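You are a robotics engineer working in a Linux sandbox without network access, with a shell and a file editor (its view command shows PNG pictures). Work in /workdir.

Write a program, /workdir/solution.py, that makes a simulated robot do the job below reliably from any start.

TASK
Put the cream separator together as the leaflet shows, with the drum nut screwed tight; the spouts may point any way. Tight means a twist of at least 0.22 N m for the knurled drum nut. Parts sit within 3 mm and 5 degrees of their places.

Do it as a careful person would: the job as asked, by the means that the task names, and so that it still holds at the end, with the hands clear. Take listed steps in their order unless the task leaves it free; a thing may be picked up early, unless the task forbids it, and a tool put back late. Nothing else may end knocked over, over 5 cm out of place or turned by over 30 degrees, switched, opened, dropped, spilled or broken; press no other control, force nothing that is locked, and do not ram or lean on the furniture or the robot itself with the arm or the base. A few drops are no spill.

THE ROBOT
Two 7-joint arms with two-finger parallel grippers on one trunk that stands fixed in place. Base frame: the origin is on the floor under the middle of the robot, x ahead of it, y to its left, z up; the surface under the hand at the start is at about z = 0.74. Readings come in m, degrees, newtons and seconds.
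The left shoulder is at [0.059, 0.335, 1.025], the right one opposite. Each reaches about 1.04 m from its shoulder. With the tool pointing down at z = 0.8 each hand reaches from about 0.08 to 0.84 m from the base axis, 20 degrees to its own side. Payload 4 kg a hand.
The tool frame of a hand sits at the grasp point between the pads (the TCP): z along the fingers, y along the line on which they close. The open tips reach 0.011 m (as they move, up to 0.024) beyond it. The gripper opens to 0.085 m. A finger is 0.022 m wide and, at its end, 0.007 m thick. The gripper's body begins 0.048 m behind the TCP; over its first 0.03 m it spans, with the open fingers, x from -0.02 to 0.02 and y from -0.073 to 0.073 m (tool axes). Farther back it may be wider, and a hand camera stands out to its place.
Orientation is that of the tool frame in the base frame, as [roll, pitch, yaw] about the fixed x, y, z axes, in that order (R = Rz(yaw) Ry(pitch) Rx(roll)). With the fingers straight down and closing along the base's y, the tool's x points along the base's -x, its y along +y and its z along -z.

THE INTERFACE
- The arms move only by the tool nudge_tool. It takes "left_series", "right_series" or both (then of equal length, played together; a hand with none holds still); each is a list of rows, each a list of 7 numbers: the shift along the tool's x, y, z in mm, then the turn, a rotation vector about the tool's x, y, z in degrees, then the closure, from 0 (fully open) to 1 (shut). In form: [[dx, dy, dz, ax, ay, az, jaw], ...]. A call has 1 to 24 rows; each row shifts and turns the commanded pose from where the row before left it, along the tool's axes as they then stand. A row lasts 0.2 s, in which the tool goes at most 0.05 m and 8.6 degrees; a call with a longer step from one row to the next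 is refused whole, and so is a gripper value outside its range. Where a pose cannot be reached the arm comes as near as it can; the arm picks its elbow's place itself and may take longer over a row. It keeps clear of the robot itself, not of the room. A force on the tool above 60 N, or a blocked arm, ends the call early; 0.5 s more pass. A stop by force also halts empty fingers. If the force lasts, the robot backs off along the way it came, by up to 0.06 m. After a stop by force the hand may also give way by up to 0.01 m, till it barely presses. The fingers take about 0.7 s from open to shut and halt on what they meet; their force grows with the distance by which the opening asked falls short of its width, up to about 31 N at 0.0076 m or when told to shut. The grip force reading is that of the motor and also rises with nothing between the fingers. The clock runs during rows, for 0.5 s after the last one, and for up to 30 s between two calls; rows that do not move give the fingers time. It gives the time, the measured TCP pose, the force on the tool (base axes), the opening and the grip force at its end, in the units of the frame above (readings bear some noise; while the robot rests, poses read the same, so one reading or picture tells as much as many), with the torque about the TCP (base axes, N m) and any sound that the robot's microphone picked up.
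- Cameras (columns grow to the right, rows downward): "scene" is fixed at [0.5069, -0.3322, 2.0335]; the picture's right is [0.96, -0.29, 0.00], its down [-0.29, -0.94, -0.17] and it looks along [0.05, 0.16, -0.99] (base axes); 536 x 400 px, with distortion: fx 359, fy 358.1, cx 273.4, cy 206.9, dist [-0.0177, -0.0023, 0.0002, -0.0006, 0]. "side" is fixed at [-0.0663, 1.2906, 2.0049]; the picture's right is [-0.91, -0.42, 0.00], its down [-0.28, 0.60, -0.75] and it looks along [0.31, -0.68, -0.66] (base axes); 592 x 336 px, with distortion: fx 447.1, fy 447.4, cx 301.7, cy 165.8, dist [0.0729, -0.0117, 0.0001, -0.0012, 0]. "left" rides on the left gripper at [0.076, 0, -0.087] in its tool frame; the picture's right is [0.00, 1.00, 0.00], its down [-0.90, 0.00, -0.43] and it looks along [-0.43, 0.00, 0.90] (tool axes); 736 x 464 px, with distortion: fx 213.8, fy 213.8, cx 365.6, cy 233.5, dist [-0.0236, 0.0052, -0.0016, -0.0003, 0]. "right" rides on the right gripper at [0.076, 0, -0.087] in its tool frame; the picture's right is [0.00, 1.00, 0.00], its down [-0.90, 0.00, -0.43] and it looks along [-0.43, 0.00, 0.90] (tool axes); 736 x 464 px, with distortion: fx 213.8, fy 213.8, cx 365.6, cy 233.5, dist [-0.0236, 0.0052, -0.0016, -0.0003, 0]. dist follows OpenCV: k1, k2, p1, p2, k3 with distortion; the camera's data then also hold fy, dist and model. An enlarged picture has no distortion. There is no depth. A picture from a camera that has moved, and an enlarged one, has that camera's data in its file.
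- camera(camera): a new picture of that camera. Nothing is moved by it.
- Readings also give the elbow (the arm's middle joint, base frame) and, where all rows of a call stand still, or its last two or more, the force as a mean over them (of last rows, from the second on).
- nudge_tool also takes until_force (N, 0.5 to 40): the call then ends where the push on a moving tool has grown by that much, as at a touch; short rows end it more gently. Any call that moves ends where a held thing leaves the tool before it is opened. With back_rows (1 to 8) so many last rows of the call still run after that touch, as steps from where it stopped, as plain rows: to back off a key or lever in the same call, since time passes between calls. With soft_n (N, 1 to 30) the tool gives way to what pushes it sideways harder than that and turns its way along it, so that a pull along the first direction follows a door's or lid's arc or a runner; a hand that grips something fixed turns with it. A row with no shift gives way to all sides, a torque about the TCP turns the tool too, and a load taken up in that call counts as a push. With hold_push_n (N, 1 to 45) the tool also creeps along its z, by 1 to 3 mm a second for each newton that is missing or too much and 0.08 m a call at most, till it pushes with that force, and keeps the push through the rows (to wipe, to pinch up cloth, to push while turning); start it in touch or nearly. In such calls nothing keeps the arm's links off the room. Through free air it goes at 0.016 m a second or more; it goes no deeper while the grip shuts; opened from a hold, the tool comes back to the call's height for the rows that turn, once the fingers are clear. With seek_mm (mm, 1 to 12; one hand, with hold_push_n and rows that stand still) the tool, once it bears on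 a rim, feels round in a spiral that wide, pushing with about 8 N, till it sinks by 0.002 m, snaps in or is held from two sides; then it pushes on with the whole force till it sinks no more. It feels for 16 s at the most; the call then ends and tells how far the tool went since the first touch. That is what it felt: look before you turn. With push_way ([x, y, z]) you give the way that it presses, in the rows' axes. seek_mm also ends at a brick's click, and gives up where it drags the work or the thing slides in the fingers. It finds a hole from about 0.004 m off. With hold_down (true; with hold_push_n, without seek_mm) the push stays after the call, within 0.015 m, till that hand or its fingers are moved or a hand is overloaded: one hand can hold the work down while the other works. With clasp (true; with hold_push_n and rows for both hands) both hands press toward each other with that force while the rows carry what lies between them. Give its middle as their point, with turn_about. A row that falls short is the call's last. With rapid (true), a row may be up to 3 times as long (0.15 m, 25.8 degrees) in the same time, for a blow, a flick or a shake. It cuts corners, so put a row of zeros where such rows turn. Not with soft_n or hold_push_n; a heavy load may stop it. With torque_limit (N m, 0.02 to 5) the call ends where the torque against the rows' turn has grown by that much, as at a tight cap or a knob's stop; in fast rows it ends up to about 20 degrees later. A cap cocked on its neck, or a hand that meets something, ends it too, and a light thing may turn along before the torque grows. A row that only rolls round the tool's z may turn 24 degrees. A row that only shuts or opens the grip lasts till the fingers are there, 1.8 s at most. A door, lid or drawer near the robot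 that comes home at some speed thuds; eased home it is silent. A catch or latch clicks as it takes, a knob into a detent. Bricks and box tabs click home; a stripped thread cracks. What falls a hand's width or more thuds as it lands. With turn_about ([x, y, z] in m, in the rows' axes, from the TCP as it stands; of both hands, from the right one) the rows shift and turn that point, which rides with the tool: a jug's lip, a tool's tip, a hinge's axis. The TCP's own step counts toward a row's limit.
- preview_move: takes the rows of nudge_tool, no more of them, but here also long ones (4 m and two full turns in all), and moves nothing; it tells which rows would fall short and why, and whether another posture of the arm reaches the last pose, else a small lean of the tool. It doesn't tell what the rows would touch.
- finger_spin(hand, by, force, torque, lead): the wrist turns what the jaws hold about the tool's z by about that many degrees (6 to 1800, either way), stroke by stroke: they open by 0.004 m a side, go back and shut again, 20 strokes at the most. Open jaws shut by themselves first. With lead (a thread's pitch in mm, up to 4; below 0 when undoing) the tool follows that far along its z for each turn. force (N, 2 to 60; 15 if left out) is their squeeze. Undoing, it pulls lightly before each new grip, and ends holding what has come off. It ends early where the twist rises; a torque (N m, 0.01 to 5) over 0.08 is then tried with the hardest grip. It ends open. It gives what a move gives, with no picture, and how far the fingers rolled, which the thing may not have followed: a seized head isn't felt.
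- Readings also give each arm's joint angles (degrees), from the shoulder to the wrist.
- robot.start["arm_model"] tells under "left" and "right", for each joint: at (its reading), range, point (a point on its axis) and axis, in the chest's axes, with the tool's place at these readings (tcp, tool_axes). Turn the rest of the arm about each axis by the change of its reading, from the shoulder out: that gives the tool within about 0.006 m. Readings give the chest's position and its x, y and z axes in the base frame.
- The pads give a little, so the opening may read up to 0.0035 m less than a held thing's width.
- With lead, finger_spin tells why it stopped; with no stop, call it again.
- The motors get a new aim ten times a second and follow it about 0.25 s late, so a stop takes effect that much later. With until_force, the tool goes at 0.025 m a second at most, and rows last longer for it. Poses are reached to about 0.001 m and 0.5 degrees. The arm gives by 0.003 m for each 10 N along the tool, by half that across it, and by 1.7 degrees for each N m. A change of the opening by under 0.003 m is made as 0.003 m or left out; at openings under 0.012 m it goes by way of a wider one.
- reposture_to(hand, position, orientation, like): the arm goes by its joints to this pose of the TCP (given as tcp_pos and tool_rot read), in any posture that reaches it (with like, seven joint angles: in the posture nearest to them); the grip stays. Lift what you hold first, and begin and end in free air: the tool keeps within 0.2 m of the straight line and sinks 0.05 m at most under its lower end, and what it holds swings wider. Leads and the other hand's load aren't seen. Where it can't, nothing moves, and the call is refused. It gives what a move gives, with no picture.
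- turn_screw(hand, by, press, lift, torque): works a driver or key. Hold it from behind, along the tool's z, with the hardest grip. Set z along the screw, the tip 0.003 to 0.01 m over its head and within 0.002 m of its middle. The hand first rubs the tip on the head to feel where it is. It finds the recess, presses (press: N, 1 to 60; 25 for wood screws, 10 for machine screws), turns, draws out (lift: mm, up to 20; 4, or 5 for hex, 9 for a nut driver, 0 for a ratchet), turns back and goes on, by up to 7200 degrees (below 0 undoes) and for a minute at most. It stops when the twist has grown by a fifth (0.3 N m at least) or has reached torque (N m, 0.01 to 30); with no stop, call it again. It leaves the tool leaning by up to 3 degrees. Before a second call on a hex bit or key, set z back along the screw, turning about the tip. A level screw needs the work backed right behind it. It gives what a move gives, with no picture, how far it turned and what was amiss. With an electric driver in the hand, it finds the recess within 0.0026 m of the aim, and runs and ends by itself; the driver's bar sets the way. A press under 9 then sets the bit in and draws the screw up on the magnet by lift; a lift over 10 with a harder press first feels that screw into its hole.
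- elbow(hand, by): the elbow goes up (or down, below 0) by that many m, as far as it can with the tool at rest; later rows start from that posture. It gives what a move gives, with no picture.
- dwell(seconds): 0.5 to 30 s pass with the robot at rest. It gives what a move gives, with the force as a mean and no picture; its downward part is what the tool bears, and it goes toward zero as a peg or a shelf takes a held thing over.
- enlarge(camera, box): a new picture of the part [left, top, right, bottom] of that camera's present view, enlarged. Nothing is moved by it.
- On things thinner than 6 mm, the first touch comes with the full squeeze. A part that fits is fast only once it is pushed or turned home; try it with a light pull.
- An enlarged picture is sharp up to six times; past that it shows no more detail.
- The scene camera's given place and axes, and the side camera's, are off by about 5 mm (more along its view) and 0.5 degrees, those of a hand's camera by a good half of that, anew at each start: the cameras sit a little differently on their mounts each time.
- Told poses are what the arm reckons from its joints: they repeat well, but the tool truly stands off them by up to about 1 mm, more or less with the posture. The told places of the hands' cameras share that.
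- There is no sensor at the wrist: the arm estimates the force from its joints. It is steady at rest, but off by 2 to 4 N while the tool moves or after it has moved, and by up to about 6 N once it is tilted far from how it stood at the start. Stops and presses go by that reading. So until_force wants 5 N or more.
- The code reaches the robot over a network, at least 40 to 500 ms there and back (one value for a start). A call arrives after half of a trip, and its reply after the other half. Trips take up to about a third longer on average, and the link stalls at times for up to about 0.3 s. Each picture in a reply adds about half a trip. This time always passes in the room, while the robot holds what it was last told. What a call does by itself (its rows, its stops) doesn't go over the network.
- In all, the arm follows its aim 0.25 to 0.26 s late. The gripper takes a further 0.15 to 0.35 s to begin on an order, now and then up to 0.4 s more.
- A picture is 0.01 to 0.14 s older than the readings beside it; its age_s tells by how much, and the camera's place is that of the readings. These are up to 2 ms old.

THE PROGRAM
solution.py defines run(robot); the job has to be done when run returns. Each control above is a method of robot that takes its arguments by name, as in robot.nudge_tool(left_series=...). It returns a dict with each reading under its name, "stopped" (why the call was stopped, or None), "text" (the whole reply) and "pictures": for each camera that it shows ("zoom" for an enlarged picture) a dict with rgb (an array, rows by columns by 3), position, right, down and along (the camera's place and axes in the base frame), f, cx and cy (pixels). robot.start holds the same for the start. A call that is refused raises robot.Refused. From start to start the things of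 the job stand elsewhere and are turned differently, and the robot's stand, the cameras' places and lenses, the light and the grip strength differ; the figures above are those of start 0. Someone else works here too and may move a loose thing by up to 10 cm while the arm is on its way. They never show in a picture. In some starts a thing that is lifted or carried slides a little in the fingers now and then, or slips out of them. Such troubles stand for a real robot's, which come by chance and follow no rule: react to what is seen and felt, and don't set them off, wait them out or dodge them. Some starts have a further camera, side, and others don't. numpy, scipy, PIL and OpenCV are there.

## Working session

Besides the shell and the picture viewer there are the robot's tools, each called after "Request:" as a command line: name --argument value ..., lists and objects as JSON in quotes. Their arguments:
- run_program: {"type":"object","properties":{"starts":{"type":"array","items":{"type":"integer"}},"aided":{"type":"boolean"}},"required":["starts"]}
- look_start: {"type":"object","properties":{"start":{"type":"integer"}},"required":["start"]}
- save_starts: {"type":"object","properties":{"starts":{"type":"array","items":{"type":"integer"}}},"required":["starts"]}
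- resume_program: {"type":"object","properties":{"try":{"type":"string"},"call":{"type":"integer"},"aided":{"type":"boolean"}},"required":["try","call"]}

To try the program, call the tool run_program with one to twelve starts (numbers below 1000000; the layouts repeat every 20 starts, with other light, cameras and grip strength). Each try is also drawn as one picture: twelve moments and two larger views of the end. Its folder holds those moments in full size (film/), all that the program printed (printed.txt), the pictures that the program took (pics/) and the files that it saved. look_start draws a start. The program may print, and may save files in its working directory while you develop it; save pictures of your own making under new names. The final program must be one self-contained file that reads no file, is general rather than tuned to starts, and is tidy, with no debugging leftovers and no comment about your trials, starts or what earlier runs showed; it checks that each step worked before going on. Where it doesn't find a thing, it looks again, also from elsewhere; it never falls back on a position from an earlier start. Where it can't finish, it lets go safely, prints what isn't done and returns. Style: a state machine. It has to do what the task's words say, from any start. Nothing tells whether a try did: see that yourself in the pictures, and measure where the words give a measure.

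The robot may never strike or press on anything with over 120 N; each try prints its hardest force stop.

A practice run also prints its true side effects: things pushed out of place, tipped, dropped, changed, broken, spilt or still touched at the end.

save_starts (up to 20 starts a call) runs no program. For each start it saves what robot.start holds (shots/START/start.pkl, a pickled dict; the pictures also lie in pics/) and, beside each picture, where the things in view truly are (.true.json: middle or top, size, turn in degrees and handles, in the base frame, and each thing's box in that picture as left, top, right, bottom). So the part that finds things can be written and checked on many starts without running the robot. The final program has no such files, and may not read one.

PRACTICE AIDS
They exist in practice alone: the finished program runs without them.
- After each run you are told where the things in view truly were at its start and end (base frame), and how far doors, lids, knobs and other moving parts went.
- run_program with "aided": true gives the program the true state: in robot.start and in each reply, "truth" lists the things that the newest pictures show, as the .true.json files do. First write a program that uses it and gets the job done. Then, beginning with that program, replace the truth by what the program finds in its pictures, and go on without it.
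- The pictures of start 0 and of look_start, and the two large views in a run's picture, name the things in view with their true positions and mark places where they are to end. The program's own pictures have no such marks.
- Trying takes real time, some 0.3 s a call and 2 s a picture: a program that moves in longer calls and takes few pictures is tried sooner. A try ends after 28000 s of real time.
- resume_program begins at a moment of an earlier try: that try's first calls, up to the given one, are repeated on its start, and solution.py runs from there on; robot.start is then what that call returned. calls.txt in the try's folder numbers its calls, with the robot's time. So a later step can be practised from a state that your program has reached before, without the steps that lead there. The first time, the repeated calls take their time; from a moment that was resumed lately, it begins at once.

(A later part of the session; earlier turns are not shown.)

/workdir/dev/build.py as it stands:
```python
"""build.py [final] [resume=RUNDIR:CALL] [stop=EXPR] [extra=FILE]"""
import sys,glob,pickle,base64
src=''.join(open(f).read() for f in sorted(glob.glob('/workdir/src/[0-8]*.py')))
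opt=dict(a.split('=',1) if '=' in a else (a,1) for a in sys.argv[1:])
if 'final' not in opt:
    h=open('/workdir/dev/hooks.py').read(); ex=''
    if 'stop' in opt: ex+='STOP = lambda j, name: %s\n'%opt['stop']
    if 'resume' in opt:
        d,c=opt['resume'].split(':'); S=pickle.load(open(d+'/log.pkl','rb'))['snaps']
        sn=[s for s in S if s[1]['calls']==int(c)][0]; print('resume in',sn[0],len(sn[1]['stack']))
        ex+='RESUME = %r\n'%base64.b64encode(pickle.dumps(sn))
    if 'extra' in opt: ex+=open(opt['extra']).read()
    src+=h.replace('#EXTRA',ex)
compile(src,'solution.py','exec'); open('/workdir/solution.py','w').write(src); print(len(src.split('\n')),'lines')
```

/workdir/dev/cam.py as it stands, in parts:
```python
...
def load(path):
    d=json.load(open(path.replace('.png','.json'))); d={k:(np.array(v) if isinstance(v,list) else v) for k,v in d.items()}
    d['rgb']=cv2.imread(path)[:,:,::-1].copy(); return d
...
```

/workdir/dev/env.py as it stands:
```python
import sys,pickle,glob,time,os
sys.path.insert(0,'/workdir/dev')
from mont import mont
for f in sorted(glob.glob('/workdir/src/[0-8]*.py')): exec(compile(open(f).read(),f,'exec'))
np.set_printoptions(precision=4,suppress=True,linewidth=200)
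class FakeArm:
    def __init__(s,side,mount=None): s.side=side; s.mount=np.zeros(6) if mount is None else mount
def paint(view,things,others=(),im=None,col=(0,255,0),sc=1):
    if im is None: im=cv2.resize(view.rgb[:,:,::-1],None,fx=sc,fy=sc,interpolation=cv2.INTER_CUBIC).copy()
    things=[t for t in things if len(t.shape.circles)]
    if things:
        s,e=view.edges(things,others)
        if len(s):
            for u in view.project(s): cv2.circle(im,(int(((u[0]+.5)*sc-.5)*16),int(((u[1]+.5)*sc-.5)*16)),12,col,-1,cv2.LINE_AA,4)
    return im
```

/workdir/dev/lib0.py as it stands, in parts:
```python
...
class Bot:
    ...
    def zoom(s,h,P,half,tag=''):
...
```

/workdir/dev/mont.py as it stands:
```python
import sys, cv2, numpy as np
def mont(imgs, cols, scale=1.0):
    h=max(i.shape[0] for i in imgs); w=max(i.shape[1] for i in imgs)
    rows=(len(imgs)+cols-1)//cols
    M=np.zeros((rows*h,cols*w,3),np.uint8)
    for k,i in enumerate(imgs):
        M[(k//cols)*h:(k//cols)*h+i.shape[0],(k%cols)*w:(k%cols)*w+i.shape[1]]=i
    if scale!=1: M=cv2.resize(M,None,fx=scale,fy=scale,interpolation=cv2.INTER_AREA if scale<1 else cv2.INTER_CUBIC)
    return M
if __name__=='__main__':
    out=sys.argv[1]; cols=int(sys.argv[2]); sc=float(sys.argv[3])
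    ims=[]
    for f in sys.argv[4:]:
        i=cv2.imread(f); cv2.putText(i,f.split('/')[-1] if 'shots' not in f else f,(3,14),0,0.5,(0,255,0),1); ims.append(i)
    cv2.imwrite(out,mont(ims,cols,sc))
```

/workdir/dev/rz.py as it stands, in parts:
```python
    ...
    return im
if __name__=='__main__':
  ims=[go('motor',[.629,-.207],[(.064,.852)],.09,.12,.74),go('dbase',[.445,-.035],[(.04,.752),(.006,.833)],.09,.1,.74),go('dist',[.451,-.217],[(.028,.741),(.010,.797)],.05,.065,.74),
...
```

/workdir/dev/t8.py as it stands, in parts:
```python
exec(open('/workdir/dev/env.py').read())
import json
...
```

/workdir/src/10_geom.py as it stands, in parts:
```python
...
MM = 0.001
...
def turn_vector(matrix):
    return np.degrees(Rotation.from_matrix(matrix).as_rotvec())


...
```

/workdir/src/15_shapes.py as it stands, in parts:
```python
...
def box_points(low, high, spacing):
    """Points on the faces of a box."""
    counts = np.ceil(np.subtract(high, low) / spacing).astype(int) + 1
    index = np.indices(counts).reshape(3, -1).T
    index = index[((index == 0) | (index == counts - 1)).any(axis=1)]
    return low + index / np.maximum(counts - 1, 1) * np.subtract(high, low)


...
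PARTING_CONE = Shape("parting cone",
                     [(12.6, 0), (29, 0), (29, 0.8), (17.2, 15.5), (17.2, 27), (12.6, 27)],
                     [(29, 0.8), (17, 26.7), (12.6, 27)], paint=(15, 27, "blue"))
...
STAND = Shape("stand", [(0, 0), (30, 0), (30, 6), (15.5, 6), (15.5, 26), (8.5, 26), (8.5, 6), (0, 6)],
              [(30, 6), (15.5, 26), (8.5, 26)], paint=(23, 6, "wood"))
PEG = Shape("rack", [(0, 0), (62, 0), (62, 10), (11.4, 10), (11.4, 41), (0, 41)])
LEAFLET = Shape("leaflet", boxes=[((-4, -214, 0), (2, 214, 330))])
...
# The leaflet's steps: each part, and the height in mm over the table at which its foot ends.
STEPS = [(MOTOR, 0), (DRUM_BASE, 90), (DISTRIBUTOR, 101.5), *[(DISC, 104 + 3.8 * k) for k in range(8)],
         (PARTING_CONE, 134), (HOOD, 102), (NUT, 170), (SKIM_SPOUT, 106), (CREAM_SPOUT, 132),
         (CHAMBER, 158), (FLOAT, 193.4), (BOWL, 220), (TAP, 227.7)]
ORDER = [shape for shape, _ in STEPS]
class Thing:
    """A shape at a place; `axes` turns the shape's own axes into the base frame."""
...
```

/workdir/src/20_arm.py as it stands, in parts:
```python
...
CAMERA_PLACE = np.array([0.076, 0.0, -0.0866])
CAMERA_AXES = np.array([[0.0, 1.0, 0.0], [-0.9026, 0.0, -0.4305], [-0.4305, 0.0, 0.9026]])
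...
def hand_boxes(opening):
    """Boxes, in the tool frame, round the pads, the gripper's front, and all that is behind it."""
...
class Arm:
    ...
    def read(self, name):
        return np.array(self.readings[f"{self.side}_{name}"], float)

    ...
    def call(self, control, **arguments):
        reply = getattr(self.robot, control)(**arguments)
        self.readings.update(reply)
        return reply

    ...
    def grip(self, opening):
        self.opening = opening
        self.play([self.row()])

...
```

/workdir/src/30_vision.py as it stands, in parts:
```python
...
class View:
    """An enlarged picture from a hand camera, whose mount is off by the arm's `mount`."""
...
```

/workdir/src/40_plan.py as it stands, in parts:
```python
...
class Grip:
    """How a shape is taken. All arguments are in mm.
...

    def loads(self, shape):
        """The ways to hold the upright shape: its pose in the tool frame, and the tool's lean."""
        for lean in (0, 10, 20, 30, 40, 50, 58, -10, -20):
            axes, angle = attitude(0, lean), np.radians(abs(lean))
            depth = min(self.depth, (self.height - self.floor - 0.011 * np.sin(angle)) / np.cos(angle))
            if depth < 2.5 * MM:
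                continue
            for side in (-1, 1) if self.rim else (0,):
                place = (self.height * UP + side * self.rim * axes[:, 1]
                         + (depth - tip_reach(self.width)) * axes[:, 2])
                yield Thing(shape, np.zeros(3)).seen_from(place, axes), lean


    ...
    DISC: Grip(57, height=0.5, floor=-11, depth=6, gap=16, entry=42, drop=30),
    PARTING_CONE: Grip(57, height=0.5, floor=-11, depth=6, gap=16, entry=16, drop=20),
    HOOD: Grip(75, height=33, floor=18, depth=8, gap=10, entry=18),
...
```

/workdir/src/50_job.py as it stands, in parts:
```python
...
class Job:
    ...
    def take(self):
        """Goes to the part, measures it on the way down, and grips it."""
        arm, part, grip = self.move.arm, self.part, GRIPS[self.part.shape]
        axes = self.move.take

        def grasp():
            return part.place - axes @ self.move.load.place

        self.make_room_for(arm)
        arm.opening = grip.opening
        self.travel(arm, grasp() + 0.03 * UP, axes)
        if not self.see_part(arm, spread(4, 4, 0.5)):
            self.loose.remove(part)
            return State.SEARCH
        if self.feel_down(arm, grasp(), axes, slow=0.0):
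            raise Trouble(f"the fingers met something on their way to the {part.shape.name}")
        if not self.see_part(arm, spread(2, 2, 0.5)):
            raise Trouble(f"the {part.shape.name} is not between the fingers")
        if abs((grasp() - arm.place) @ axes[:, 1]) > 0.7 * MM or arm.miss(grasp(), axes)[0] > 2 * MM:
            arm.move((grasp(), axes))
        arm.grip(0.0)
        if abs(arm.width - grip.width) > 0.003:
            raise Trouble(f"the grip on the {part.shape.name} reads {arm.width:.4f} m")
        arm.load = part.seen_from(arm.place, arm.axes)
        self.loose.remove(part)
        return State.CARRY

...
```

```bash
cd /workdir && ls runs/010_start10/pics | tail -5 && cat > dev/show.py <<'EOF'
"""show.py RUN call [call...] : pictures with the fitted edges"""
exec(open('/workdir/dev/env.py').read())
SH={s.name:s for s in [*ORDER,STAND,PEG,LEAFLET]}
def unpack(p): return Thing(SH[p[0]],p[1],p[2])
def load_view(run,L):
    fs=sorted(glob.glob(f'{run}/pics/*_zoom.png')); 
    first=min(v['call'] for v in LOG[run]['views']); 
    idx=[v['call'] for v in LOG[run]['views']].index(L['call'])
    f=fs[idx] if len(fs)==len(LOG[run]['views']) else f"{run}/pics/{L['call']:03d}_zoom.png"
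    rgb=cv2.imread(f)[:,:,::-1].copy(); p,a,fo,c=L['told']
    pic=dict(rgb=rgb,position=p,right=a[0],down=a[1],along=a[2],f=fo,cx=c[0],cy=c[1])
    tp,ta,w=L['tool']; pads,front,_=hand_boxes(w)
    return View(pic,FakeArm(L['side'],L['mount']),[tp+box_points(lo-MM,hi+MM,1.0)@ta.T for lo,hi in (*pads,*front)])
class _Logs(dict):
    def __missing__(s,run): s[run]=pickle.load(open(run+'/log.pkl','rb')); return s[run]
LOG=_Logs()
def get(run,call): 
    L=[v for v in LOG[run]['views'] if v['call']==call][0]; return L,load_view(run,L)
if __name__=='__main__':
    run=sys.argv[1]; ims=[]
    for c in sys.argv[2:]:
        raw=c.endswith('r'); L,v=get(run,int(c.rstrip('r'))); im=paint(v,[])
        if not raw:
            for k,s in enumerate(L['seen']):
                paint(v,[unpack(p) for p in s['after']],[unpack(p) for p in s['others']],im,[(0,255,0),(0,0,255),(255,0,255),(0,255,255)][k%4])
        cv2.putText(im,c,(5,20),0,0.7,(0,0,255),2); ims.append(im)
    while len(ims)>1 and len(ims)%2: ims.append(ims[0]*0)
    out=np.vstack([np.hstack(ims[i:i+2]) for i in range(0,len(ims),2)])
    cv2.imwrite('/workdir/dev/o.png',out)
EOF
python3 dev/show.py runs/010_start10 181 181r 183 183r
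```

```text
211_zoom.png
213_zoom.json
213_zoom.png
216_zoom.json
216_zoom.png[ WARN:0@0.427] global loadsave.cpp:275 findDecoder imread_('runs/010_start10/pics/183_zoom.png'): can't open/read file: check file path/integrity
Traceback (most recent call last):
  File "/workdir/dev/show.py", line 22, in <module>
    raw=c.endswith('r'); L,v=get(run,int(c.rstrip('r'))); im=paint(v,[])
                             ~~~^^^^^^^^^^^^^^^^^^^^^^^^
  File "/workdir/dev/show.py", line 18, in get
    L=[v for v in LOG[run]['views'] if v['call']==call][0]; return L,load_view(run,L)
                                                                     ~~~~~~~~~^^^^^^^
  File "/workdir/dev/show.py", line 10, in load_view
    rgb=cv2.imread(f)[:,:,::-1].copy(); p,a,fo,c=L['told']
        ~~~~~~~~~~~~~^^^^^^^^^^
TypeError: 'NoneType' object is not subscriptable
```

View /workdir/dev/o.png

```text
The path /workdir/dev/o.png does not exist. Please provide a valid path.
```

```bash
cd /workdir && ls runs/010_start10/pics | grep png | tr '\n' ' '; echo; ls runs/009_start10/pics | grep png | tr '\n' ' '; python3 -c "
import pickle
for r in ('009','010'): print([v['call'] for v in pickle.load(open('runs/%s_start10/log.pkl'%r,'rb'))['views']])"; head -3 runs/010_start10/calls.txt; tail -2 runs/010_start10/calls.txt
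```

```text
108_zoom.png 111_zoom.png 113_zoom.png 119_zoom.png 121_zoom.png 125_zoom.png 128_zoom.png 130_zoom.png 136_zoom.png 138_zoom.png 142_zoom.png 145_zoom.png 147_zoom.png 152_zoom.png 154_zoom.png 158_zoom.png 161_zoom.png 163_zoom.png 170_zoom.png 172_zoom.png 176_zoom.png 178_zoom.png 181_zoom.png 187_zoom.png 189_zoom.png 194_zoom.png 196_zoom.png 198_zoom.png 205_zoom.png 207_zoom.png 211_zoom.png 213_zoom.png 216_zoom.png 
000_left.png 000_right.png 000_scene.png 000_side.png 006_zoom.png 008_zoom.png 011_zoom.png 013_zoom.png 017_zoom.png 019_zoom.png 022_zoom.png 024_zoom.png 027_zoom.png 029_zoom.png 032_zoom.png 034_zoom.png 040_zoom.png 042_zoom.png 057_zoom.png 060_zoom.png 062_zoom.png 067_zoom.png 069_zoom.png 074_zoom.png 076_zoom.png 079_zoom.png 084_zoom.png 086_zoom.png 091_zoom.png 093_zoom.png 095_zoom.png 100_zoom.png 103_zoom.png 107_zoom.png [4, 6, 8, 10, 13, 15, 17, 19, 21, 23, 25, 27, 31, 33, 45, 47, 49, 53, 55, 59, 61, 63, 67, 69, 73, 75, 77, 81, 83, 87]
[89, 91, 96, 98, 102, 104, 106, 111, 113, 117, 119, 121, 125, 127, 131, 133, 135, 141, 143, 147, 149, 151, 157, 159, 163, 165, 167, 173, 175, 179, 181, 183]
1 7.9 s reposture_to
2 16.8 s reposture_to
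3 17.8 s nudge_tool
183 367.9 s enlarge
184 370.3 s nudge_tool
```

```bash
cd /workdir && python3 - <<'EOF'
s=open('dev/show.py').read()
s=s.replace("""    f=fs[idx] if len(fs)==len(LOG[run]['views']) else f"{run}/pics/{L['call']:03d}_zoom.png"
""","""    f=fs[idx+len(fs)-len(LOG[run]['views'])]
""").replace("fs=sorted(glob.glob(f'{run}/pics/*_zoom.png'));","fs=sorted(glob.glob(f'{run}/pics/*_zoom.png'),key=lambda f:int(os.path.basename(f).split('_')[0]))")
open('dev/show.py','w').write(s)
EOF
python3 dev/show.py runs/010_start10 181 181r 183 183r
```

```text
(no output)
```

View /workdir/dev/o.png

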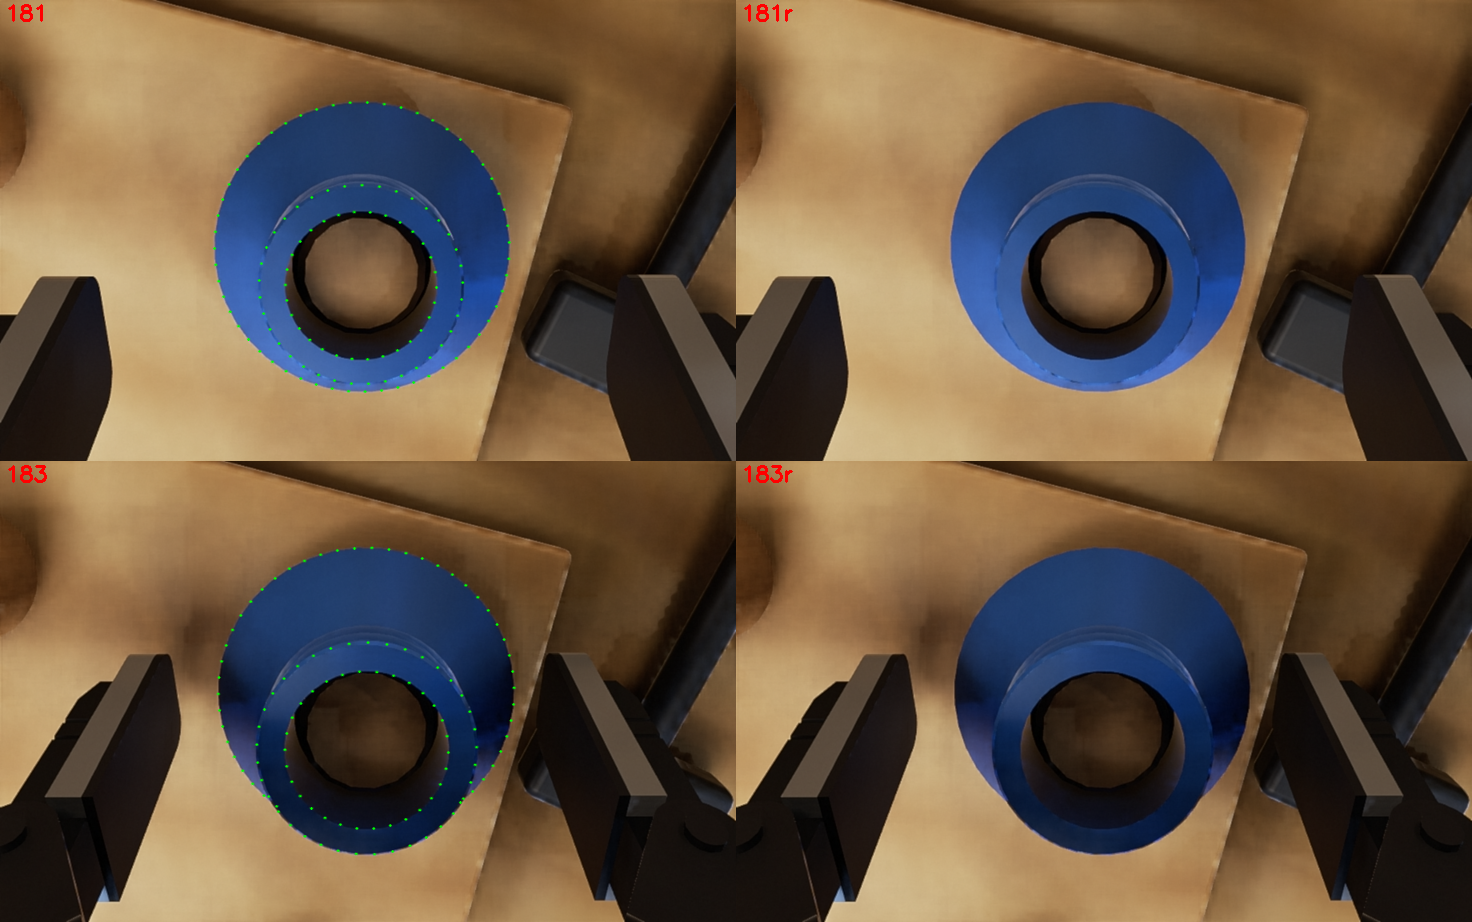

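```bash
cd /workdir && cat > solution.py <<'EOF'
from PIL import Image
def run(robot):
    r = robot.dwell(seconds=0.5); print(r["right_grip_width"], r["right_grasp_force"])
    robot.enlarge(camera="right", box=[260,120,480,260])
    r = robot.nudge_tool(right_series=[[0,0,-5,0,0,0,1]]*8); print(r["right_grip_width"], r["right_grasp_force"])
    robot.enlarge(camera="right", box=[260,120,480,260])
EOF
```

```text
(no output)
```

Request:
resume_program --try "010_start10" --call 184

```text
start 10: the program ran to its end; ended at 375 s after 4 calls; force stops 0; side effects: cs parting is still touched; picture: runs/011_start10/film.png
truly, at the start (base frame, m): separator motor base middle [0.629, -0.207, 0.796], turned -95.0 degrees; drum base middle [0.445, -0.035, 0.787], turned -167.0 degrees; brass distributor middle [0.451, -0.217, 0.768], turned -155.0 degrees; cone disc middle [0.457, 0.245, 0.771], turned -79.0 degrees; cone disc middle [0.474, 0.158, 0.771], turned -79.0 degrees; cone disc middle [0.49, 0.072, 0.771], turned -79.0 degrees; cone disc middle [0.544, 0.261, 0.771], turned -79.0 degrees; cone disc middle [0.56, 0.174, 0.771], turned -79.0 degrees; cone disc middle [0.576, 0.088, 0.771], turned -79.0 degrees; cone disc middle [0.63, 0.277, 0.771], turned -79.0 degrees; cone disc middle [0.647, 0.191, 0.771], turned -79.0 degrees; blue parting cone middle [0.663, 0.104, 0.776], turned -79.0 degrees; drum hood middle [0.696, -0.409, 0.774], turned -69.0 degrees; white skim spout middle [0.462, -0.42, 0.756], turned 0.0 degrees; yellow cream spout middle [0.891, -0.319, 0.756], turned 157.0 degrees; float chamber middle [0.663, -0.639, 0.774], turned 65.0 degrees
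truly, at the end (base frame, m): separator motor base middle [0.629, -0.207, 0.796], turned -95.0 degrees; drum base middle [0.629, -0.207, 0.876], turned 178.0 degrees; brass distributor middle [0.629, -0.207, 0.869], turned -154.0 degrees; cone disc middle [0.629, -0.207, 0.875], turned -88.0 degrees; cone disc middle [0.63, -0.207, 0.864], turned -76.0 degrees; cone disc middle [0.63, -0.207, 0.856], turned -76.0 degrees; cone disc middle [0.629, -0.207, 0.871], turned -88.0 degrees; cone disc middle [0.63, -0.207, 0.86], turned -82.0 degrees; cone disc middle [0.629, -0.207, 0.879], turned -81.0 degrees; cone disc middle [0.629, -0.207, 0.868], turned -100.0 degrees; blue parting cone middle [0.651, 0.099, 0.815], turned -80.0 degrees; drum hood middle [0.696, -0.409, 0.774], turned -69.0 degrees; white skim spout middle [0.462, -0.42, 0.756], turned 0.0 degrees; yellow cream spout middle [0.891, -0.319, 0.756], turned 157.0 degrees; float chamber middle [0.663, -0.639, 0.774], turned 65.0 degrees; orange float middle [0.58, -0.056, 0.751], turned -28.0 degrees
0.0521 29.3
0.0521 29.5
```

```bash
cd /workdir && python3 -c "
import cv2,glob,numpy as np
fs=sorted(glob.glob('runs/011_start10/pics/*zoom.png'))[-2:]; cv2.imwrite('dev/o.png',np.hstack([cv2.imread(f) for f in fs]))"
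```

```text
(no output)
```

View /workdir/dev/o.png

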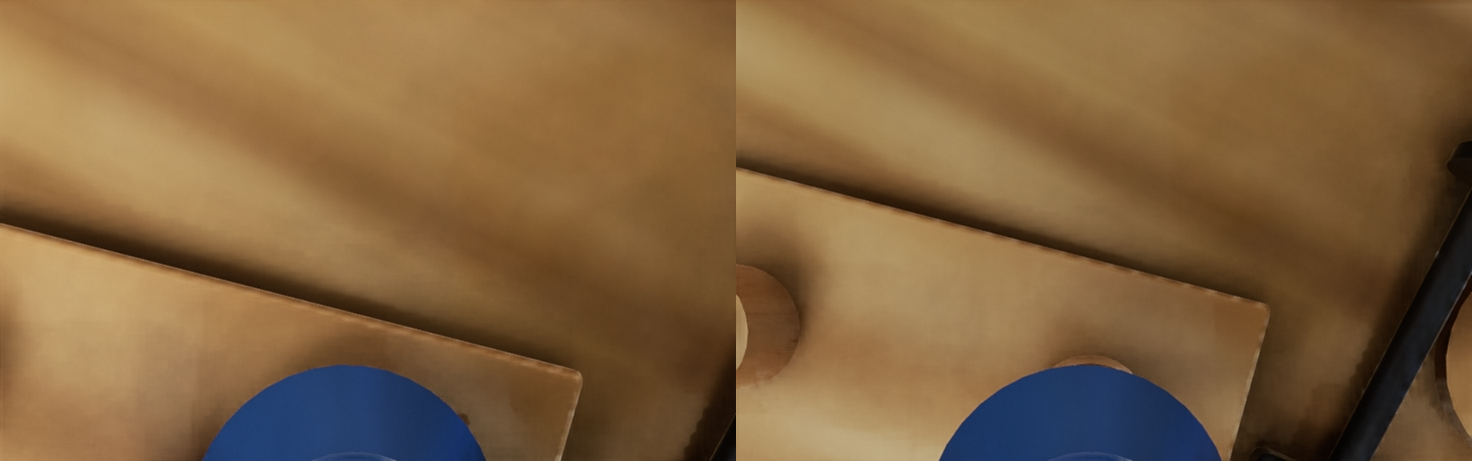

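```bash
cd /workdir && grep -B1 "== CARRY" runs/010_start10/out.txt | grep -o "w=[0-9.]*"; grep -A1 "== FIT" runs/010_start10/out.txt | grep see; python3 - <<'EOF'
s=open('/workdir/src/40_plan.py').read()
s=s.replace("PARTING_CONE: Grip(57, height=0.5, floor=-11, depth=6, gap=16, entry=16, drop=20),","PARTING_CONE: Grip(34, height=23, floor=14, depth=7, gap=18, entry=26),")
open('/workdir/src/40_plan.py','w').write(s)
s=open('/workdir/src/15_shapes.py').read()
s=s.replace("104 + 3.8 * k","104 + 3.85 * k").replace("(PARTING_CONE, 134)","(PARTING_CONE, 134.8)")
open('/workdir/src/15_shapes.py','w').write(s)
EOF
python3 dev/build.py resume=runs/010_start10:179 'stop=len(j.stack)>=13 and name=="FIT"'
```

```text
w=56.8
w=56.8
w=56.0
w=57.7
w=58.0
w=57.1
 204.5 #96    see cone disc 1 sup 0.92 n 99 [ 0.63 -0.74 -0.24  1.41 -0.06  0.26]
 233.2 #111    see cone disc 1 sup 0.88 n 84 [ 0.02 -1.29 -0.34  1.71  0.04  0.01]
 259.8 #125    see cone disc 1 sup 0.89 n 95 [-0.21 -0.12 -0.85  0.49 -0.32  0.17]
 290.0 #141    see cone disc 1 sup 0.86 n 94 [-0.71 -0.73 -0.27  1.43 -0.16  0.44]
 319.4 #157    see cone disc 1 sup 0.83 n 91 [ 0.27 -0.69 -0.45  1.26 -0.28  0.42]
 350.4 #173    see cone disc 1 sup 0.85 n 93 [ 0.24 -0.37 -0.53  0.71  0.04  0.4 ]
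resume in CHOOSE 11
1410 lines
```

Request:
resume_program --try "010_start10" --call 179

```text
start 10: the program ran to its end; ended at 368 s after 5 calls; force stops 0; side effects: cs parting is still touched; picture: runs/012_start10/film.png
truly, at the start (base frame, m): separator motor base middle [0.629, -0.207, 0.796], turned -95.0 degrees; drum base middle [0.445, -0.035, 0.787], turned -167.0 degrees; brass distributor middle [0.451, -0.217, 0.768], turned -155.0 degrees; cone disc middle [0.457, 0.245, 0.771], turned -79.0 degrees; cone disc middle [0.474, 0.158, 0.771], turned -79.0 degrees; cone disc middle [0.49, 0.072, 0.771], turned -79.0 degrees; cone disc middle [0.544, 0.261, 0.771], turned -79.0 degrees; cone disc middle [0.56, 0.174, 0.771], turned -79.0 degrees; cone disc middle [0.576, 0.088, 0.771], turned -79.0 degrees; cone disc middle [0.63, 0.277, 0.771], turned -79.0 degrees; cone disc middle [0.647, 0.191, 0.771], turned -79.0 degrees; blue parting cone middle [0.663, 0.104, 0.776], turned -79.0 degrees; drum hood middle [0.696, -0.409, 0.774], turned -69.0 degrees; white skim spout middle [0.462, -0.42, 0.756], turned 0.0 degrees; yellow cream spout middle [0.891, -0.319, 0.756], turned 157.0 degrees; float chamber middle [0.663, -0.639, 0.774], turned 65.0 degrees
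truly, at the end (base frame, m): separator motor base middle [0.629, -0.207, 0.796], turned -95.0 degrees; drum base middle [0.629, -0.207, 0.876], turned 178.0 degrees; brass distributor middle [0.629, -0.207, 0.869], turned -154.0 degrees; cone disc middle [0.629, -0.207, 0.875], turned -88.0 degrees; cone disc middle [0.63, -0.207, 0.864], turned -76.0 degrees; cone disc middle [0.63, -0.207, 0.856], turned -76.0 degrees; cone disc middle [0.629, -0.207, 0.871], turned -88.0 degrees; cone disc middle [0.63, -0.207, 0.86], turned -82.0 degrees; cone disc middle [0.629, -0.207, 0.879], turned -81.0 degrees; cone disc middle [0.629, -0.207, 0.868], turned -100.0 degrees; blue parting cone middle [0.663, 0.105, 0.776], turned -81.0 degrees; drum hood middle [0.696, -0.409, 0.774], turned -69.0 degrees; white skim spout middle [0.462, -0.42, 0.756], turned 0.0 degrees; yellow cream spout middle [0.891, -0.319, 0.756], turned 157.0 degrees; float chamber middle [0.663, -0.639, 0.774], turned 65.0 degrees; orange float middle [0.58, -0.056, 0.751], turned -28.0 degrees
stack 11
```

```bash
cd /workdir && tail -12 runs/012_start10/out.txt | cut -c1-220; python3 dev/show.py runs/010_start10 96 173r 175r 179
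```

```text
 359.1 #179 == CHOOSE 11 
 359.1 #179 == TAKE 11 parting cone at [662.58 104.45 763.  ] right cost 0.84 lean 20 take 25 put 20
 362.6 #180     . nudge_tool r n=12  p=[656.4 102.1 832.1] f=[-0.2 -0.6 -0.5] tq=[-0.09 -0.01  0.01] w=52.1 j=[ 42  56   9  60  -5  45 -10]  
 362.6 #181    see parting cone 1 sup 0.83 n 101 [-0.6   0.33  0.2   0.    0.    0.  ]
 365.4 #182     . nudge_tool r n=4 {'until_force': 8.0} p=[656.  102.4 802.9] f=[-0.9  0.   0.2] tq=[0.07 0.   0.08] w=52.1 j=[42 58 11 61 -8 42 -8]  
 365.4 #183    see parting cone 1 sup 0.86 n 101 [0.21 0.03 0.45 0.   0.   0.  ]
 368.0 #184     . nudge_tool r n=1  p=[656.3 101.9 803.3] f=[-0.8 -0.3  0.6] tq=[0.05 0.01 0.08] w=30.8 j=[42 58 11 61 -8 42 -8]  
 368.0 #184 TROUBLE the grip on the parting cone reads 0.0308 m
```

View /workdir/dev/o.png

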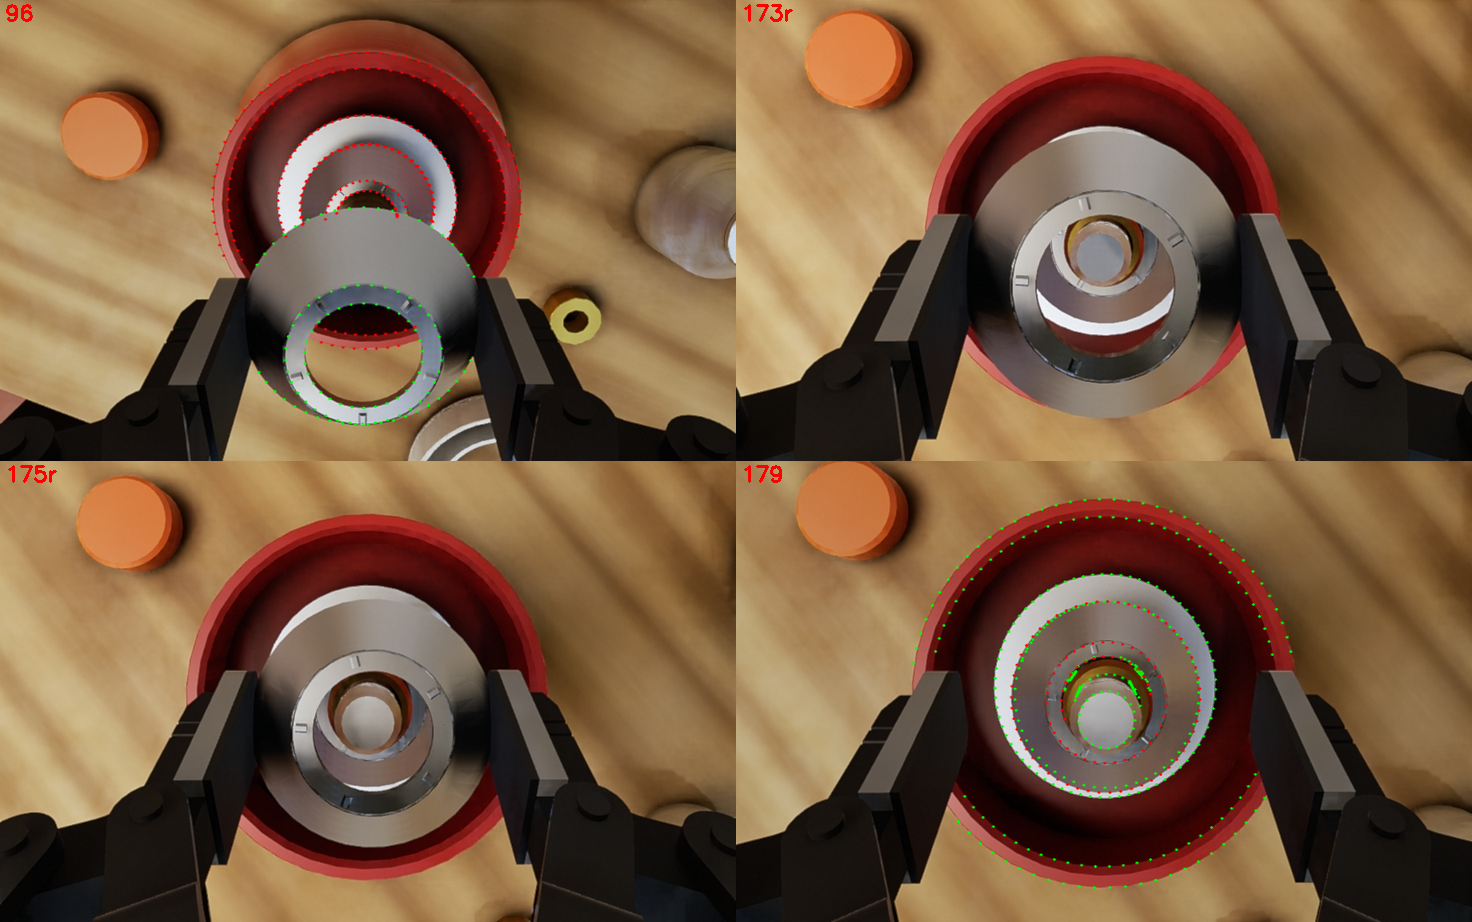

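```bash
cd /workdir && python3 - <<'EOF'
s=open('/workdir/src/40_plan.py').read()
s=s.replace('''    def loads(self, shape):''','''    def fits(self, reading):
        """Whether an opening reads as it does on the part; the pads give a little."""
        return max(self.width - 4.5 * MM, self.width / 2) < reading < self.width + 2.5 * MM

    def loads(self, shape):''')
open('/workdir/src/40_plan.py','w').write(s)
s=open('/workdir/src/50_job.py').read()
s=s.replace("abs(arm.width - grip.width) > 0.003","not grip.fits(arm.width)")
open('/workdir/src/50_job.py','w').write(s)
EOF
python3 dev/build.py resume=runs/010_start10:179 'stop=len(j.stack)>=14'
```

```text
resume in CHOOSE 11
1414 lines
```

Request:
resume_program --try "010_start10" --call 179

```text
start 10: the program ran to its end; ended at 433 s after 40 calls; force stops 0; side effects: cs nut is still touched; picture: runs/013_start10/film.png
truly, at the start (base frame, m): separator motor base middle [0.629, -0.207, 0.796], turned -95.0 degrees; drum base middle [0.445, -0.035, 0.787], turned -167.0 degrees; brass distributor middle [0.451, -0.217, 0.768], turned -155.0 degrees; cone disc middle [0.457, 0.245, 0.771], turned -79.0 degrees; cone disc middle [0.474, 0.158, 0.771], turned -79.0 degrees; cone disc middle [0.49, 0.072, 0.771], turned -79.0 degrees; cone disc middle [0.544, 0.261, 0.771], turned -79.0 degrees; cone disc middle [0.56, 0.174, 0.771], turned -79.0 degrees; cone disc middle [0.576, 0.088, 0.771], turned -79.0 degrees; cone disc middle [0.63, 0.277, 0.771], turned -79.0 degrees; cone disc middle [0.647, 0.191, 0.771], turned -79.0 degrees; blue parting cone middle [0.663, 0.104, 0.776], turned -79.0 degrees; drum hood middle [0.696, -0.409, 0.774], turned -69.0 degrees; white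 skim spout middle [0.462, -0.42, 0.756], turned 0.0 degrees; yellow cream spout middle [0.891, -0.319, 0.756], turned 157.0 degrees; float chamber middle [0.663, -0.639, 0.774], turned 65.0 degrees
truly, at the end (base frame, m): separator motor base middle [0.629, -0.207, 0.796], turned -95.0 degrees; drum base middle [0.629, -0.207, 0.876], turned 177.0 degrees; brass distributor middle [0.63, -0.207, 0.87], turned -155.0 degrees; cone disc middle [0.63, -0.207, 0.879], turned -82.0 degrees; blue parting cone middle [0.63, -0.207, 0.888], turned -86.0 degrees; drum hood middle [0.63, -0.207, 0.875], turned -70.0 degrees; white skim spout middle [0.462, -0.42, 0.756], turned 0.0 degrees; yellow cream spout middle [0.891, -0.319, 0.756], turned 157.0 degrees; float chamber middle [0.663, -0.639, 0.774], turned 65.0 degrees; orange float middle [0.58, -0.056, 0.751], turned -28.0 degrees; milk hopper middle [0.929, -0.572, 0.79], turned -158.0 degrees; black tap key middle [0.714, 0.041, 0.75], turned -90.0 degrees; knurled drum nut middle [0.629, -0.207, 0.929], turned 155.0 degrees; tap key stand middle [0.725, 0.002, 0.753], turned -79.0 degrees; drying board middle [0.56, 0.175, 0.761], turned -79.0 degrees
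stack 13
```

```bash
cd /workdir && cat runs/013_start10/out.txt | cut -c1-200
```

```text
 359.1 #179 == CHOOSE 11 
 359.1 #179 == TAKE 11 parting cone at [662.58 104.45 763.  ] right cost 0.84 lean 20 take 25 put 20
 363.4 #180     . nudge_tool r n=12  p=[656.1 101.1 832.7] f=[-0.6  0.4 -0.4] tq=[-0.21 -0.02  0.04] w=52.1 j=[ 42  56   9  60  -5  45 -10]  
 363.4 #181    see parting cone 1 sup 0.86 n 105 [-0.37  0.43  0.37  0.    0.    0.  ]
 367.0 #182     . nudge_tool r n=4 {'until_force': 8.0} p=[656.9 103.5 802.6] f=[-1.2 -0.9  0.3] tq=[ 0.08 -0.06  0.04] w=52.1 j=[ 42  58   9  60  -5  42 -10]  
 367.0 #183    see parting cone 1 sup 0.88 n 103 [0.09 0.04 0.45 0.   0.   0.  ]
 368.4 #184     . nudge_tool r n=1  p=[656.9 102.1 802.4] f=[-1.3 -0.6 -0.1] tq=[ 0.09 -0.07  0.01] w=52.1 j=[ 41  58   9  61  -5  42 -10]  
 370.6 #185     . nudge_tool r n=1  p=[657.  102.4 803.2] f=[-1.  -0.9  1.8] tq=[ 0.04 -0.1   0.02] w=30.8 j=[ 42  58   9  61  -5  41 -10]  
 370.6 #185 == CARRY 11 
 372.2 #186     . nudge_tool r n=4  p=[656.3 101.8 813.9] f=[-0.3 -0.1 -2.3] tq=[-0.03  0.03 -0.14] w=30.8 j=[ 42  57   9  61  -5  42 -10]  
 376.9 #187     . nudge_tool r n=19  p=[ 624.  -208.5  977.1] f=[ 0.4  0.9 -0.1] tq=[-0.25  0.23 -0.07] w=30.8 j=[14 26  5 89 -8 45 15]  
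 376.9 #187 == FIT 11 
 376.9 #188    see parting cone 1 sup 0.53 n 46 [-0.73 -0.43  1.81  0.6  -0.12  0.21]
 376.9 #188    see cone disc 11 sup 0.86 n 267 [ 0.21 -0.05  0.16  0.    0.    0.  ]
 379.7 #189     . nudge_tool r n=4 {'until_force': 8.0} p=[ 623.8 -209.4  946.8] f=[0.4 0.5 0.3] tq=[-0.26  0.22 -0.04] w=30.8 j=[14 28  5 93 -8 39 16]  
 379.7 #190    see parting cone 1 sup 0.63 n 52 [-0.59 -0.71  0.46 -0.36 -0.42 -0.17]
 379.7 #190    see cone disc 11 sup 0.85 n 276 [-0.02  0.24 -0.11  0.    0.    0.  ]
 383.6 #191     . nudge_tool r n=11 {'until_force': 8.0} p=[ 623.8 -209.3  913.9] f=[-2.  -0.9  3.9] tq=[ 0.08 -0.02  0.05] w=33.3 j=[13 30  4 96 -9 33 17]  
 385.0 #192     . nudge_tool r n=1  p=[ 623.9 -209.1  912.1] f=[-0.8 -0.9  1.1] tq=[0.09 0.   0.12] w=44.0 j=[13 30  4 96 -9 33 17]  
 385.0 #192 == CHECK 11 
 386.1 #193     . nudge_tool r n=2  p=[ 624.2 -208.9  946.7] f=[-0.8 -0.8 -0.4] tq=[ 0.03 -0.05 -0.05] w=44.0 j=[ 14  28   6  93 -10  39  17]  
 386.1 #194    see cone disc 11 sup 0.56 n 206 [ 0.26  0.08 -0.16  0.    0.    0.  ]
 386.1 #194    see parting cone 1 sup 0.92 n 106 [ 1.23  0.55 -0.34 -0.19  0.35  0.  ]
 386.1 #194 check parting cone: [ 1.14  0.5  -0.34] tilt 0.1 support 0.92
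 386.1 #194 == CHOOSE 12 
 386.1 #194 == TAKE 12 drum hood at [ 695.45 -407.53  740.  ] right cost 0.81 lean 0 take 5 put 5
 389.6 #195     . nudge_tool r n=10  p=[ 695.1 -407.9  844.7] f=[-1.4  0.9  0.1] tq=[-0.2  -0.03 -0.06] w=85.1 j=[ -2  56  12  55 -10  70  17]  
 389.6 #196    see drum hood 1 sup 0.88 n 81 [ 0.15 -0.37  0.27  0.    0.    0.  ]
 393.7 #197     . nudge_tool r n=6 {'until_force': 8.0} p=[ 695.5 -408.1  779.7] f=[0.3 0.  0.1] tq=[-0.02  0.1   0.04] w=85.1 j=[ -3  59  11  59 -10  62  18]  
 393.7 #198    see drum hood 1 sup 0.86 n 60 [-0.18 -0.29  0.35  0.    0.    0.  ]
 396.2 #199     . nudge_tool r n=1  p=[ 695.5 -408.2  780. ] f=[0.5 0.1 0.1] tq=[-0.07  0.1   0.05] w=73.9 j=[ -3  59  11  59 -10  62  18]  
 396.2 #199 == CARRY 12 
 397.8 #200     . nudge_tool r n=4  p=[ 696.1 -408.5  792.5] f=[-0.4  0.4 -1.7] tq=[ 0.03 -0.07 -0.11] w=73.9 j=[ -3  58  11  59 -10  63  18]  
 401.7 #201     . nudge_tool r n=16  p=[ 629.  -204.8  976.4] f=[-0.9 -0.3 -1.2] tq=[-0.05 -0.2  -0.05] w=73.9 j=[18 41 13 61 -8 80 -2]  
 401.7 #201 == FIT 12 
 401.7 #202    see drum hood 1 sup 0.86 n 54 [ 0.52 -0.69 -1.49  0.48  0.32 -0.07]
 401.7 #202    see parting cone 12 sup 0.80 n 289 [ 0.25 -0.14 -0.16  0.    0.    0.  ]
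 406.3 #203     . nudge_tool r n=6 {'until_force': 8.0} p=[ 629.6 -207.   902.6] f=[-0.8  0.  -1.3] tq=[ 0.   -0.06 -0.01] w=73.9 j=[18 44 12 69 -8 68 -1]  
 406.3 #204    see drum hood 1 sup 0.86 n 56 [-0.65 -0.16  0.9  -0.36 -0.08  0.02]
 406.3 #204    see parting cone 12 sup 0.94 n 122 [-0.28  0.02 -0.09  0.    0.    0.  ]
 409.9 #205     . nudge_tool r n=11 {'until_force': 8.0} p=[ 629.6 -206.9  881. ] f=[-2.2 -0.6  5.4] tq=[0.07 0.2  0.04] w=73.9 j=[18 45 11 70 -9 65 -1]  
 411.7 #206     . nudge_tool r n=1  p=[ 629.5 -206.9  881. ] f=[ 0.2  0.  -0.8] tq=[0.03 0.2  0.04] w=85.1 j=[18 45 11 71 -9 65 -1]  
 411.7 #206 == CHECK 12 
 412.9 #207     . nudge_tool r n=2  p=[ 629.5 -206.9  911.5] f=[ 0.2 -0.4 -0.8] tq=[ 0.01  0.16 -0.05] w=85.1 j=[18 43 12 68 -8 69 -2]  
 412.9 #208    see parting cone 12 sup 0.94 n 173 [-0.05 -0.07 -0.13  0.    0.    0.  ]
 412.9 #208    see drum hood 1 sup 0.82 n 67 [ 0.27 -0.02 -0.73 -0.04  0.09  0.  ]
 412.9 #208 check drum hood: [ 0.21 -0.05 -0.73] tilt 0.1 support 0.82
 412.9 #208 == CHOOSE 13 
 412.9 #208 == TAKE 13 drum nut at [ 593.91 -374.47  740.  ] right cost 0.15 lean 0 take 10 put 10
 416.3 #209     . nudge_tool r n=10  p=[ 593.1 -374.7  839.1] f=[ 0.8 -0.5 -1.1] tq=[ 0.02  0.17 -0.2 ] w=51.2 j=[ 0 42  9 84 -8 54 21]  
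 416.3 #210    see drum nut 1 sup 0.82 n 50 [-0.16 -0.39 -0.1   0.    0.    0.  ]
 420.8 #211     . nudge_tool r n=6 {'until_force': 8.0} p=[ 593.7 -374.8  765.8] f=[-0.4 -0.4  0.1] tq=[ 0.02 -0.03  0.03] w=51.2 j=[ 0 49  8 88 -8 44 21]  
 420.8 #212    see drum nut 1 sup 0.74 n 45 [-0.23 -0.09  0.02  0.    0.    0.  ]
 423.1 #213     . nudge_tool r n=1  p=[ 594.  -375.   765.4] f=[ 0.4 -0.7  0.3] tq=[ 0.05  0.08 -0.03] w=32.8 j=[ 0 49  8 88 -8 44 21]  
 423.1 #213 == CARRY 13 
 424.6 #214     . nudge_tool r n=4  p=[ 594.1 -375.   777.6] f=[-0.3  0.  -1.9] tq=[-0.01  0.04 -0.14] w=32.8 j=[ 0 48  8 87 -8 45 21]  
 427.8 #215     . nudge_tool r n=12  p=[ 629.9 -206.3  962.3] f=[ 0.8  0.1 -1.2] tq=[-0.15  0.19  0.  ] w=32.8 j=[17 41 10 62 -6 77  2]  
 427.8 #215 == FIT 13 
 427.8 #216    see drum nut 1 sup 0.98 n 47 [-0.07 -1.45  0.29  0.3   0.18  0.05]
 427.8 #216    see drum hood 13 sup 0.92 n 203 [-0.18  0.19 -0.29  0.    0.    0.  ]
 429.8 #217     . nudge_tool r n=3 {'until_force': 8.0} p=[ 629.7 -207.3  953.6] f=[1.4 0.2 0.5] tq=[-0.14  0.27 -0.03] w=32.8 j=[17 41 10 63 -6 76  2]  
 429.8 #218    see drum nut 1 sup 0.96 n 45 [ 0.27  0.9  -0.48  0.08 -0.3  -0.03]
 429.8 #218    see drum hood 13 sup 0.93 n 198 [ 0.24 -0.22 -0.35  0.    0.    0.  ]
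 432.4 #219     . nudge_tool r n=11 {'until_force': 8.0} p=[ 629.5 -206.6  946.5] f=[-0.2 -0.8  1.2] tq=[0.06 0.1  0.13] w=32.5 j=[18 41 10 65 -6 74  2] stopped in row 7 (right hand): the force on the
 432.4 #219 TROUBLE no screwing yet
```

```bash
cd /workdir && cat > dev/t9.py <<'EOF'
exec(open('/workdir/dev/show.py').read().split("if __name__")[0])
for run in sys.argv[1:]:
  for L in LOG[run]['views']:
    p,a,fo,c=L['told']; tp,ta,w=L['tool']
    print(L['call'],L['side'][0],((p-tp)@ta-CAMERA_PLACE)*1000,turn_vector((a@ta).T@CAMERA_AXES))
EOF
python3 dev/t9.py runs/013_start10 runs/009_start10 | head -40;  python3 dev/show.py runs/013_start10 188 190r 216 218
```

```text
181 r [-0.0136 -0.9985 -1.0402] [0.0245 0.1436 0.0035]
183 r [-0.1223 -0.5499 -0.1521] [0.014  0.0155 0.0064]
188 r [-0.14   -0.6457 -0.2474] [0.0194 0.0551 0.0424]
190 r [-0.1528 -0.9074 -0.5715] [-0.0223  0.0923  0.0325]
194 r [ 0.2384 -0.7024 -0.4243] [-0.0054  0.0533  0.0403]
196 r [-0.1592 -0.0507 -0.2983] [-0.1021  0.114   0.062 ]
198 r [-0.3199 -0.1427 -0.106 ] [0.0681 0.0545 0.0017]
202 r [ 0.1764  0.0644 -1.4675] [ 0.4068  0.0796 -0.0207]
204 r [-0.5512 -0.6556 -0.3731] [ 0.0064  0.0611 -0.0025]
208 r [-0.474  -0.5272 -0.1081] [0.0926 0.0505 0.0079]
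210 r [-0.4798 -0.4117 -0.0957] [0.0192 0.0718 0.0611]
212 r [-0.1599 -0.6252 -0.2423] [ 0.0317  0.0162 -0.0419]
216 r [-0.523  -1.4507  0.1878] [ 0.1153  0.0599 -0.0459]
218 r [-0.2837 -0.643  -0.4046] [ 0.0201  0.0963 -0.0281]
4 l [ 0.1    -0.1489 -0.0004] [0.072 0.05  0.045]
6 l [ 0.1835 -0.5373 -0.5362] [-0.0267  0.1275  0.0143]
8 l [ 0.3457 -0.3682 -0.4192] [-0.0131 -0.0776 -0.0752]
10 l [ 0.0423 -0.3221 -0.4064] [0.0584 0.0539 0.0809]
13 r [-0.3514 -0.2031 -0.232 ] [ 0.046   0.0692 -0.0202]
15 r [-0.4997 -0.55   -0.7814] [0.0819 0.1296 0.0082]
17 r [-0.0707  1.3574 -0.7904] [0.1985 0.0589 0.0266]
19 r [-0.2487 -0.4319 -0.3679] [0.0283 0.0409 0.0147]
21 r [ 0.6452 -0.8321 -0.0265] [-0.0268  0.1076  0.0254]
23 r [-0.2557  0.3649 -0.4483] [ 0.0447 -0.0155 -0.0945]
25 r [-0.6767 -0.3173 -0.173 ] [0.1178 0.0465 0.0519]
27 r [-0.2774 -0.3589 -0.4355] [0.0534 0.082  0.0438]
31 r [-0.4229 -1.4062 -0.0682] [-0.1422  0.0427  0.0573]
33 r [-0.4736 -0.579  -0.3124] [ 0.0753  0.0475 -0.0328]
45 r [-0.0418 -0.508  -0.3022] [0.0167 0.0439 0.0034]
47 r [-0.149  -0.7206 -0.1453] [ 0.0569 -0.0118  0.0091]
49 r [-0.299 -0.406 -0.168] [0.085  0.0789 0.0347]
53 r [-0.5442 -0.3428 -0.7633] [0.0122 0.1559 0.0611]
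55 r [-0.3637 -0.6616 -0.2611] [ 0.0287  0.0006 -0.0031]
59 r [-0.1271 -0.6056 -0.2344] [0.0634 0.0447 0.0213]
61 r [-0.7129 -1.0575 -0.4049] [ 0.2168  0.1249 -0.01  ]
63 r [-0.038  -0.6946 -0.2976] [0.0325 0.0257 0.0359]
67 r [-0.4596 -0.5032  0.2646] [-0.0533  0.0493  0.0088]
69 r [-0.2551 -0.8234 -0.3096] [ 0.0379  0.0639 -0.0047]
73 r [ 0.1511 -0.6875 -0.4574] [ 0.0723  0.0356 -0.0094]
75 r [-0.7053 -0.7351  0.1408] [ 0.2165  0.076  -0.0609]
```

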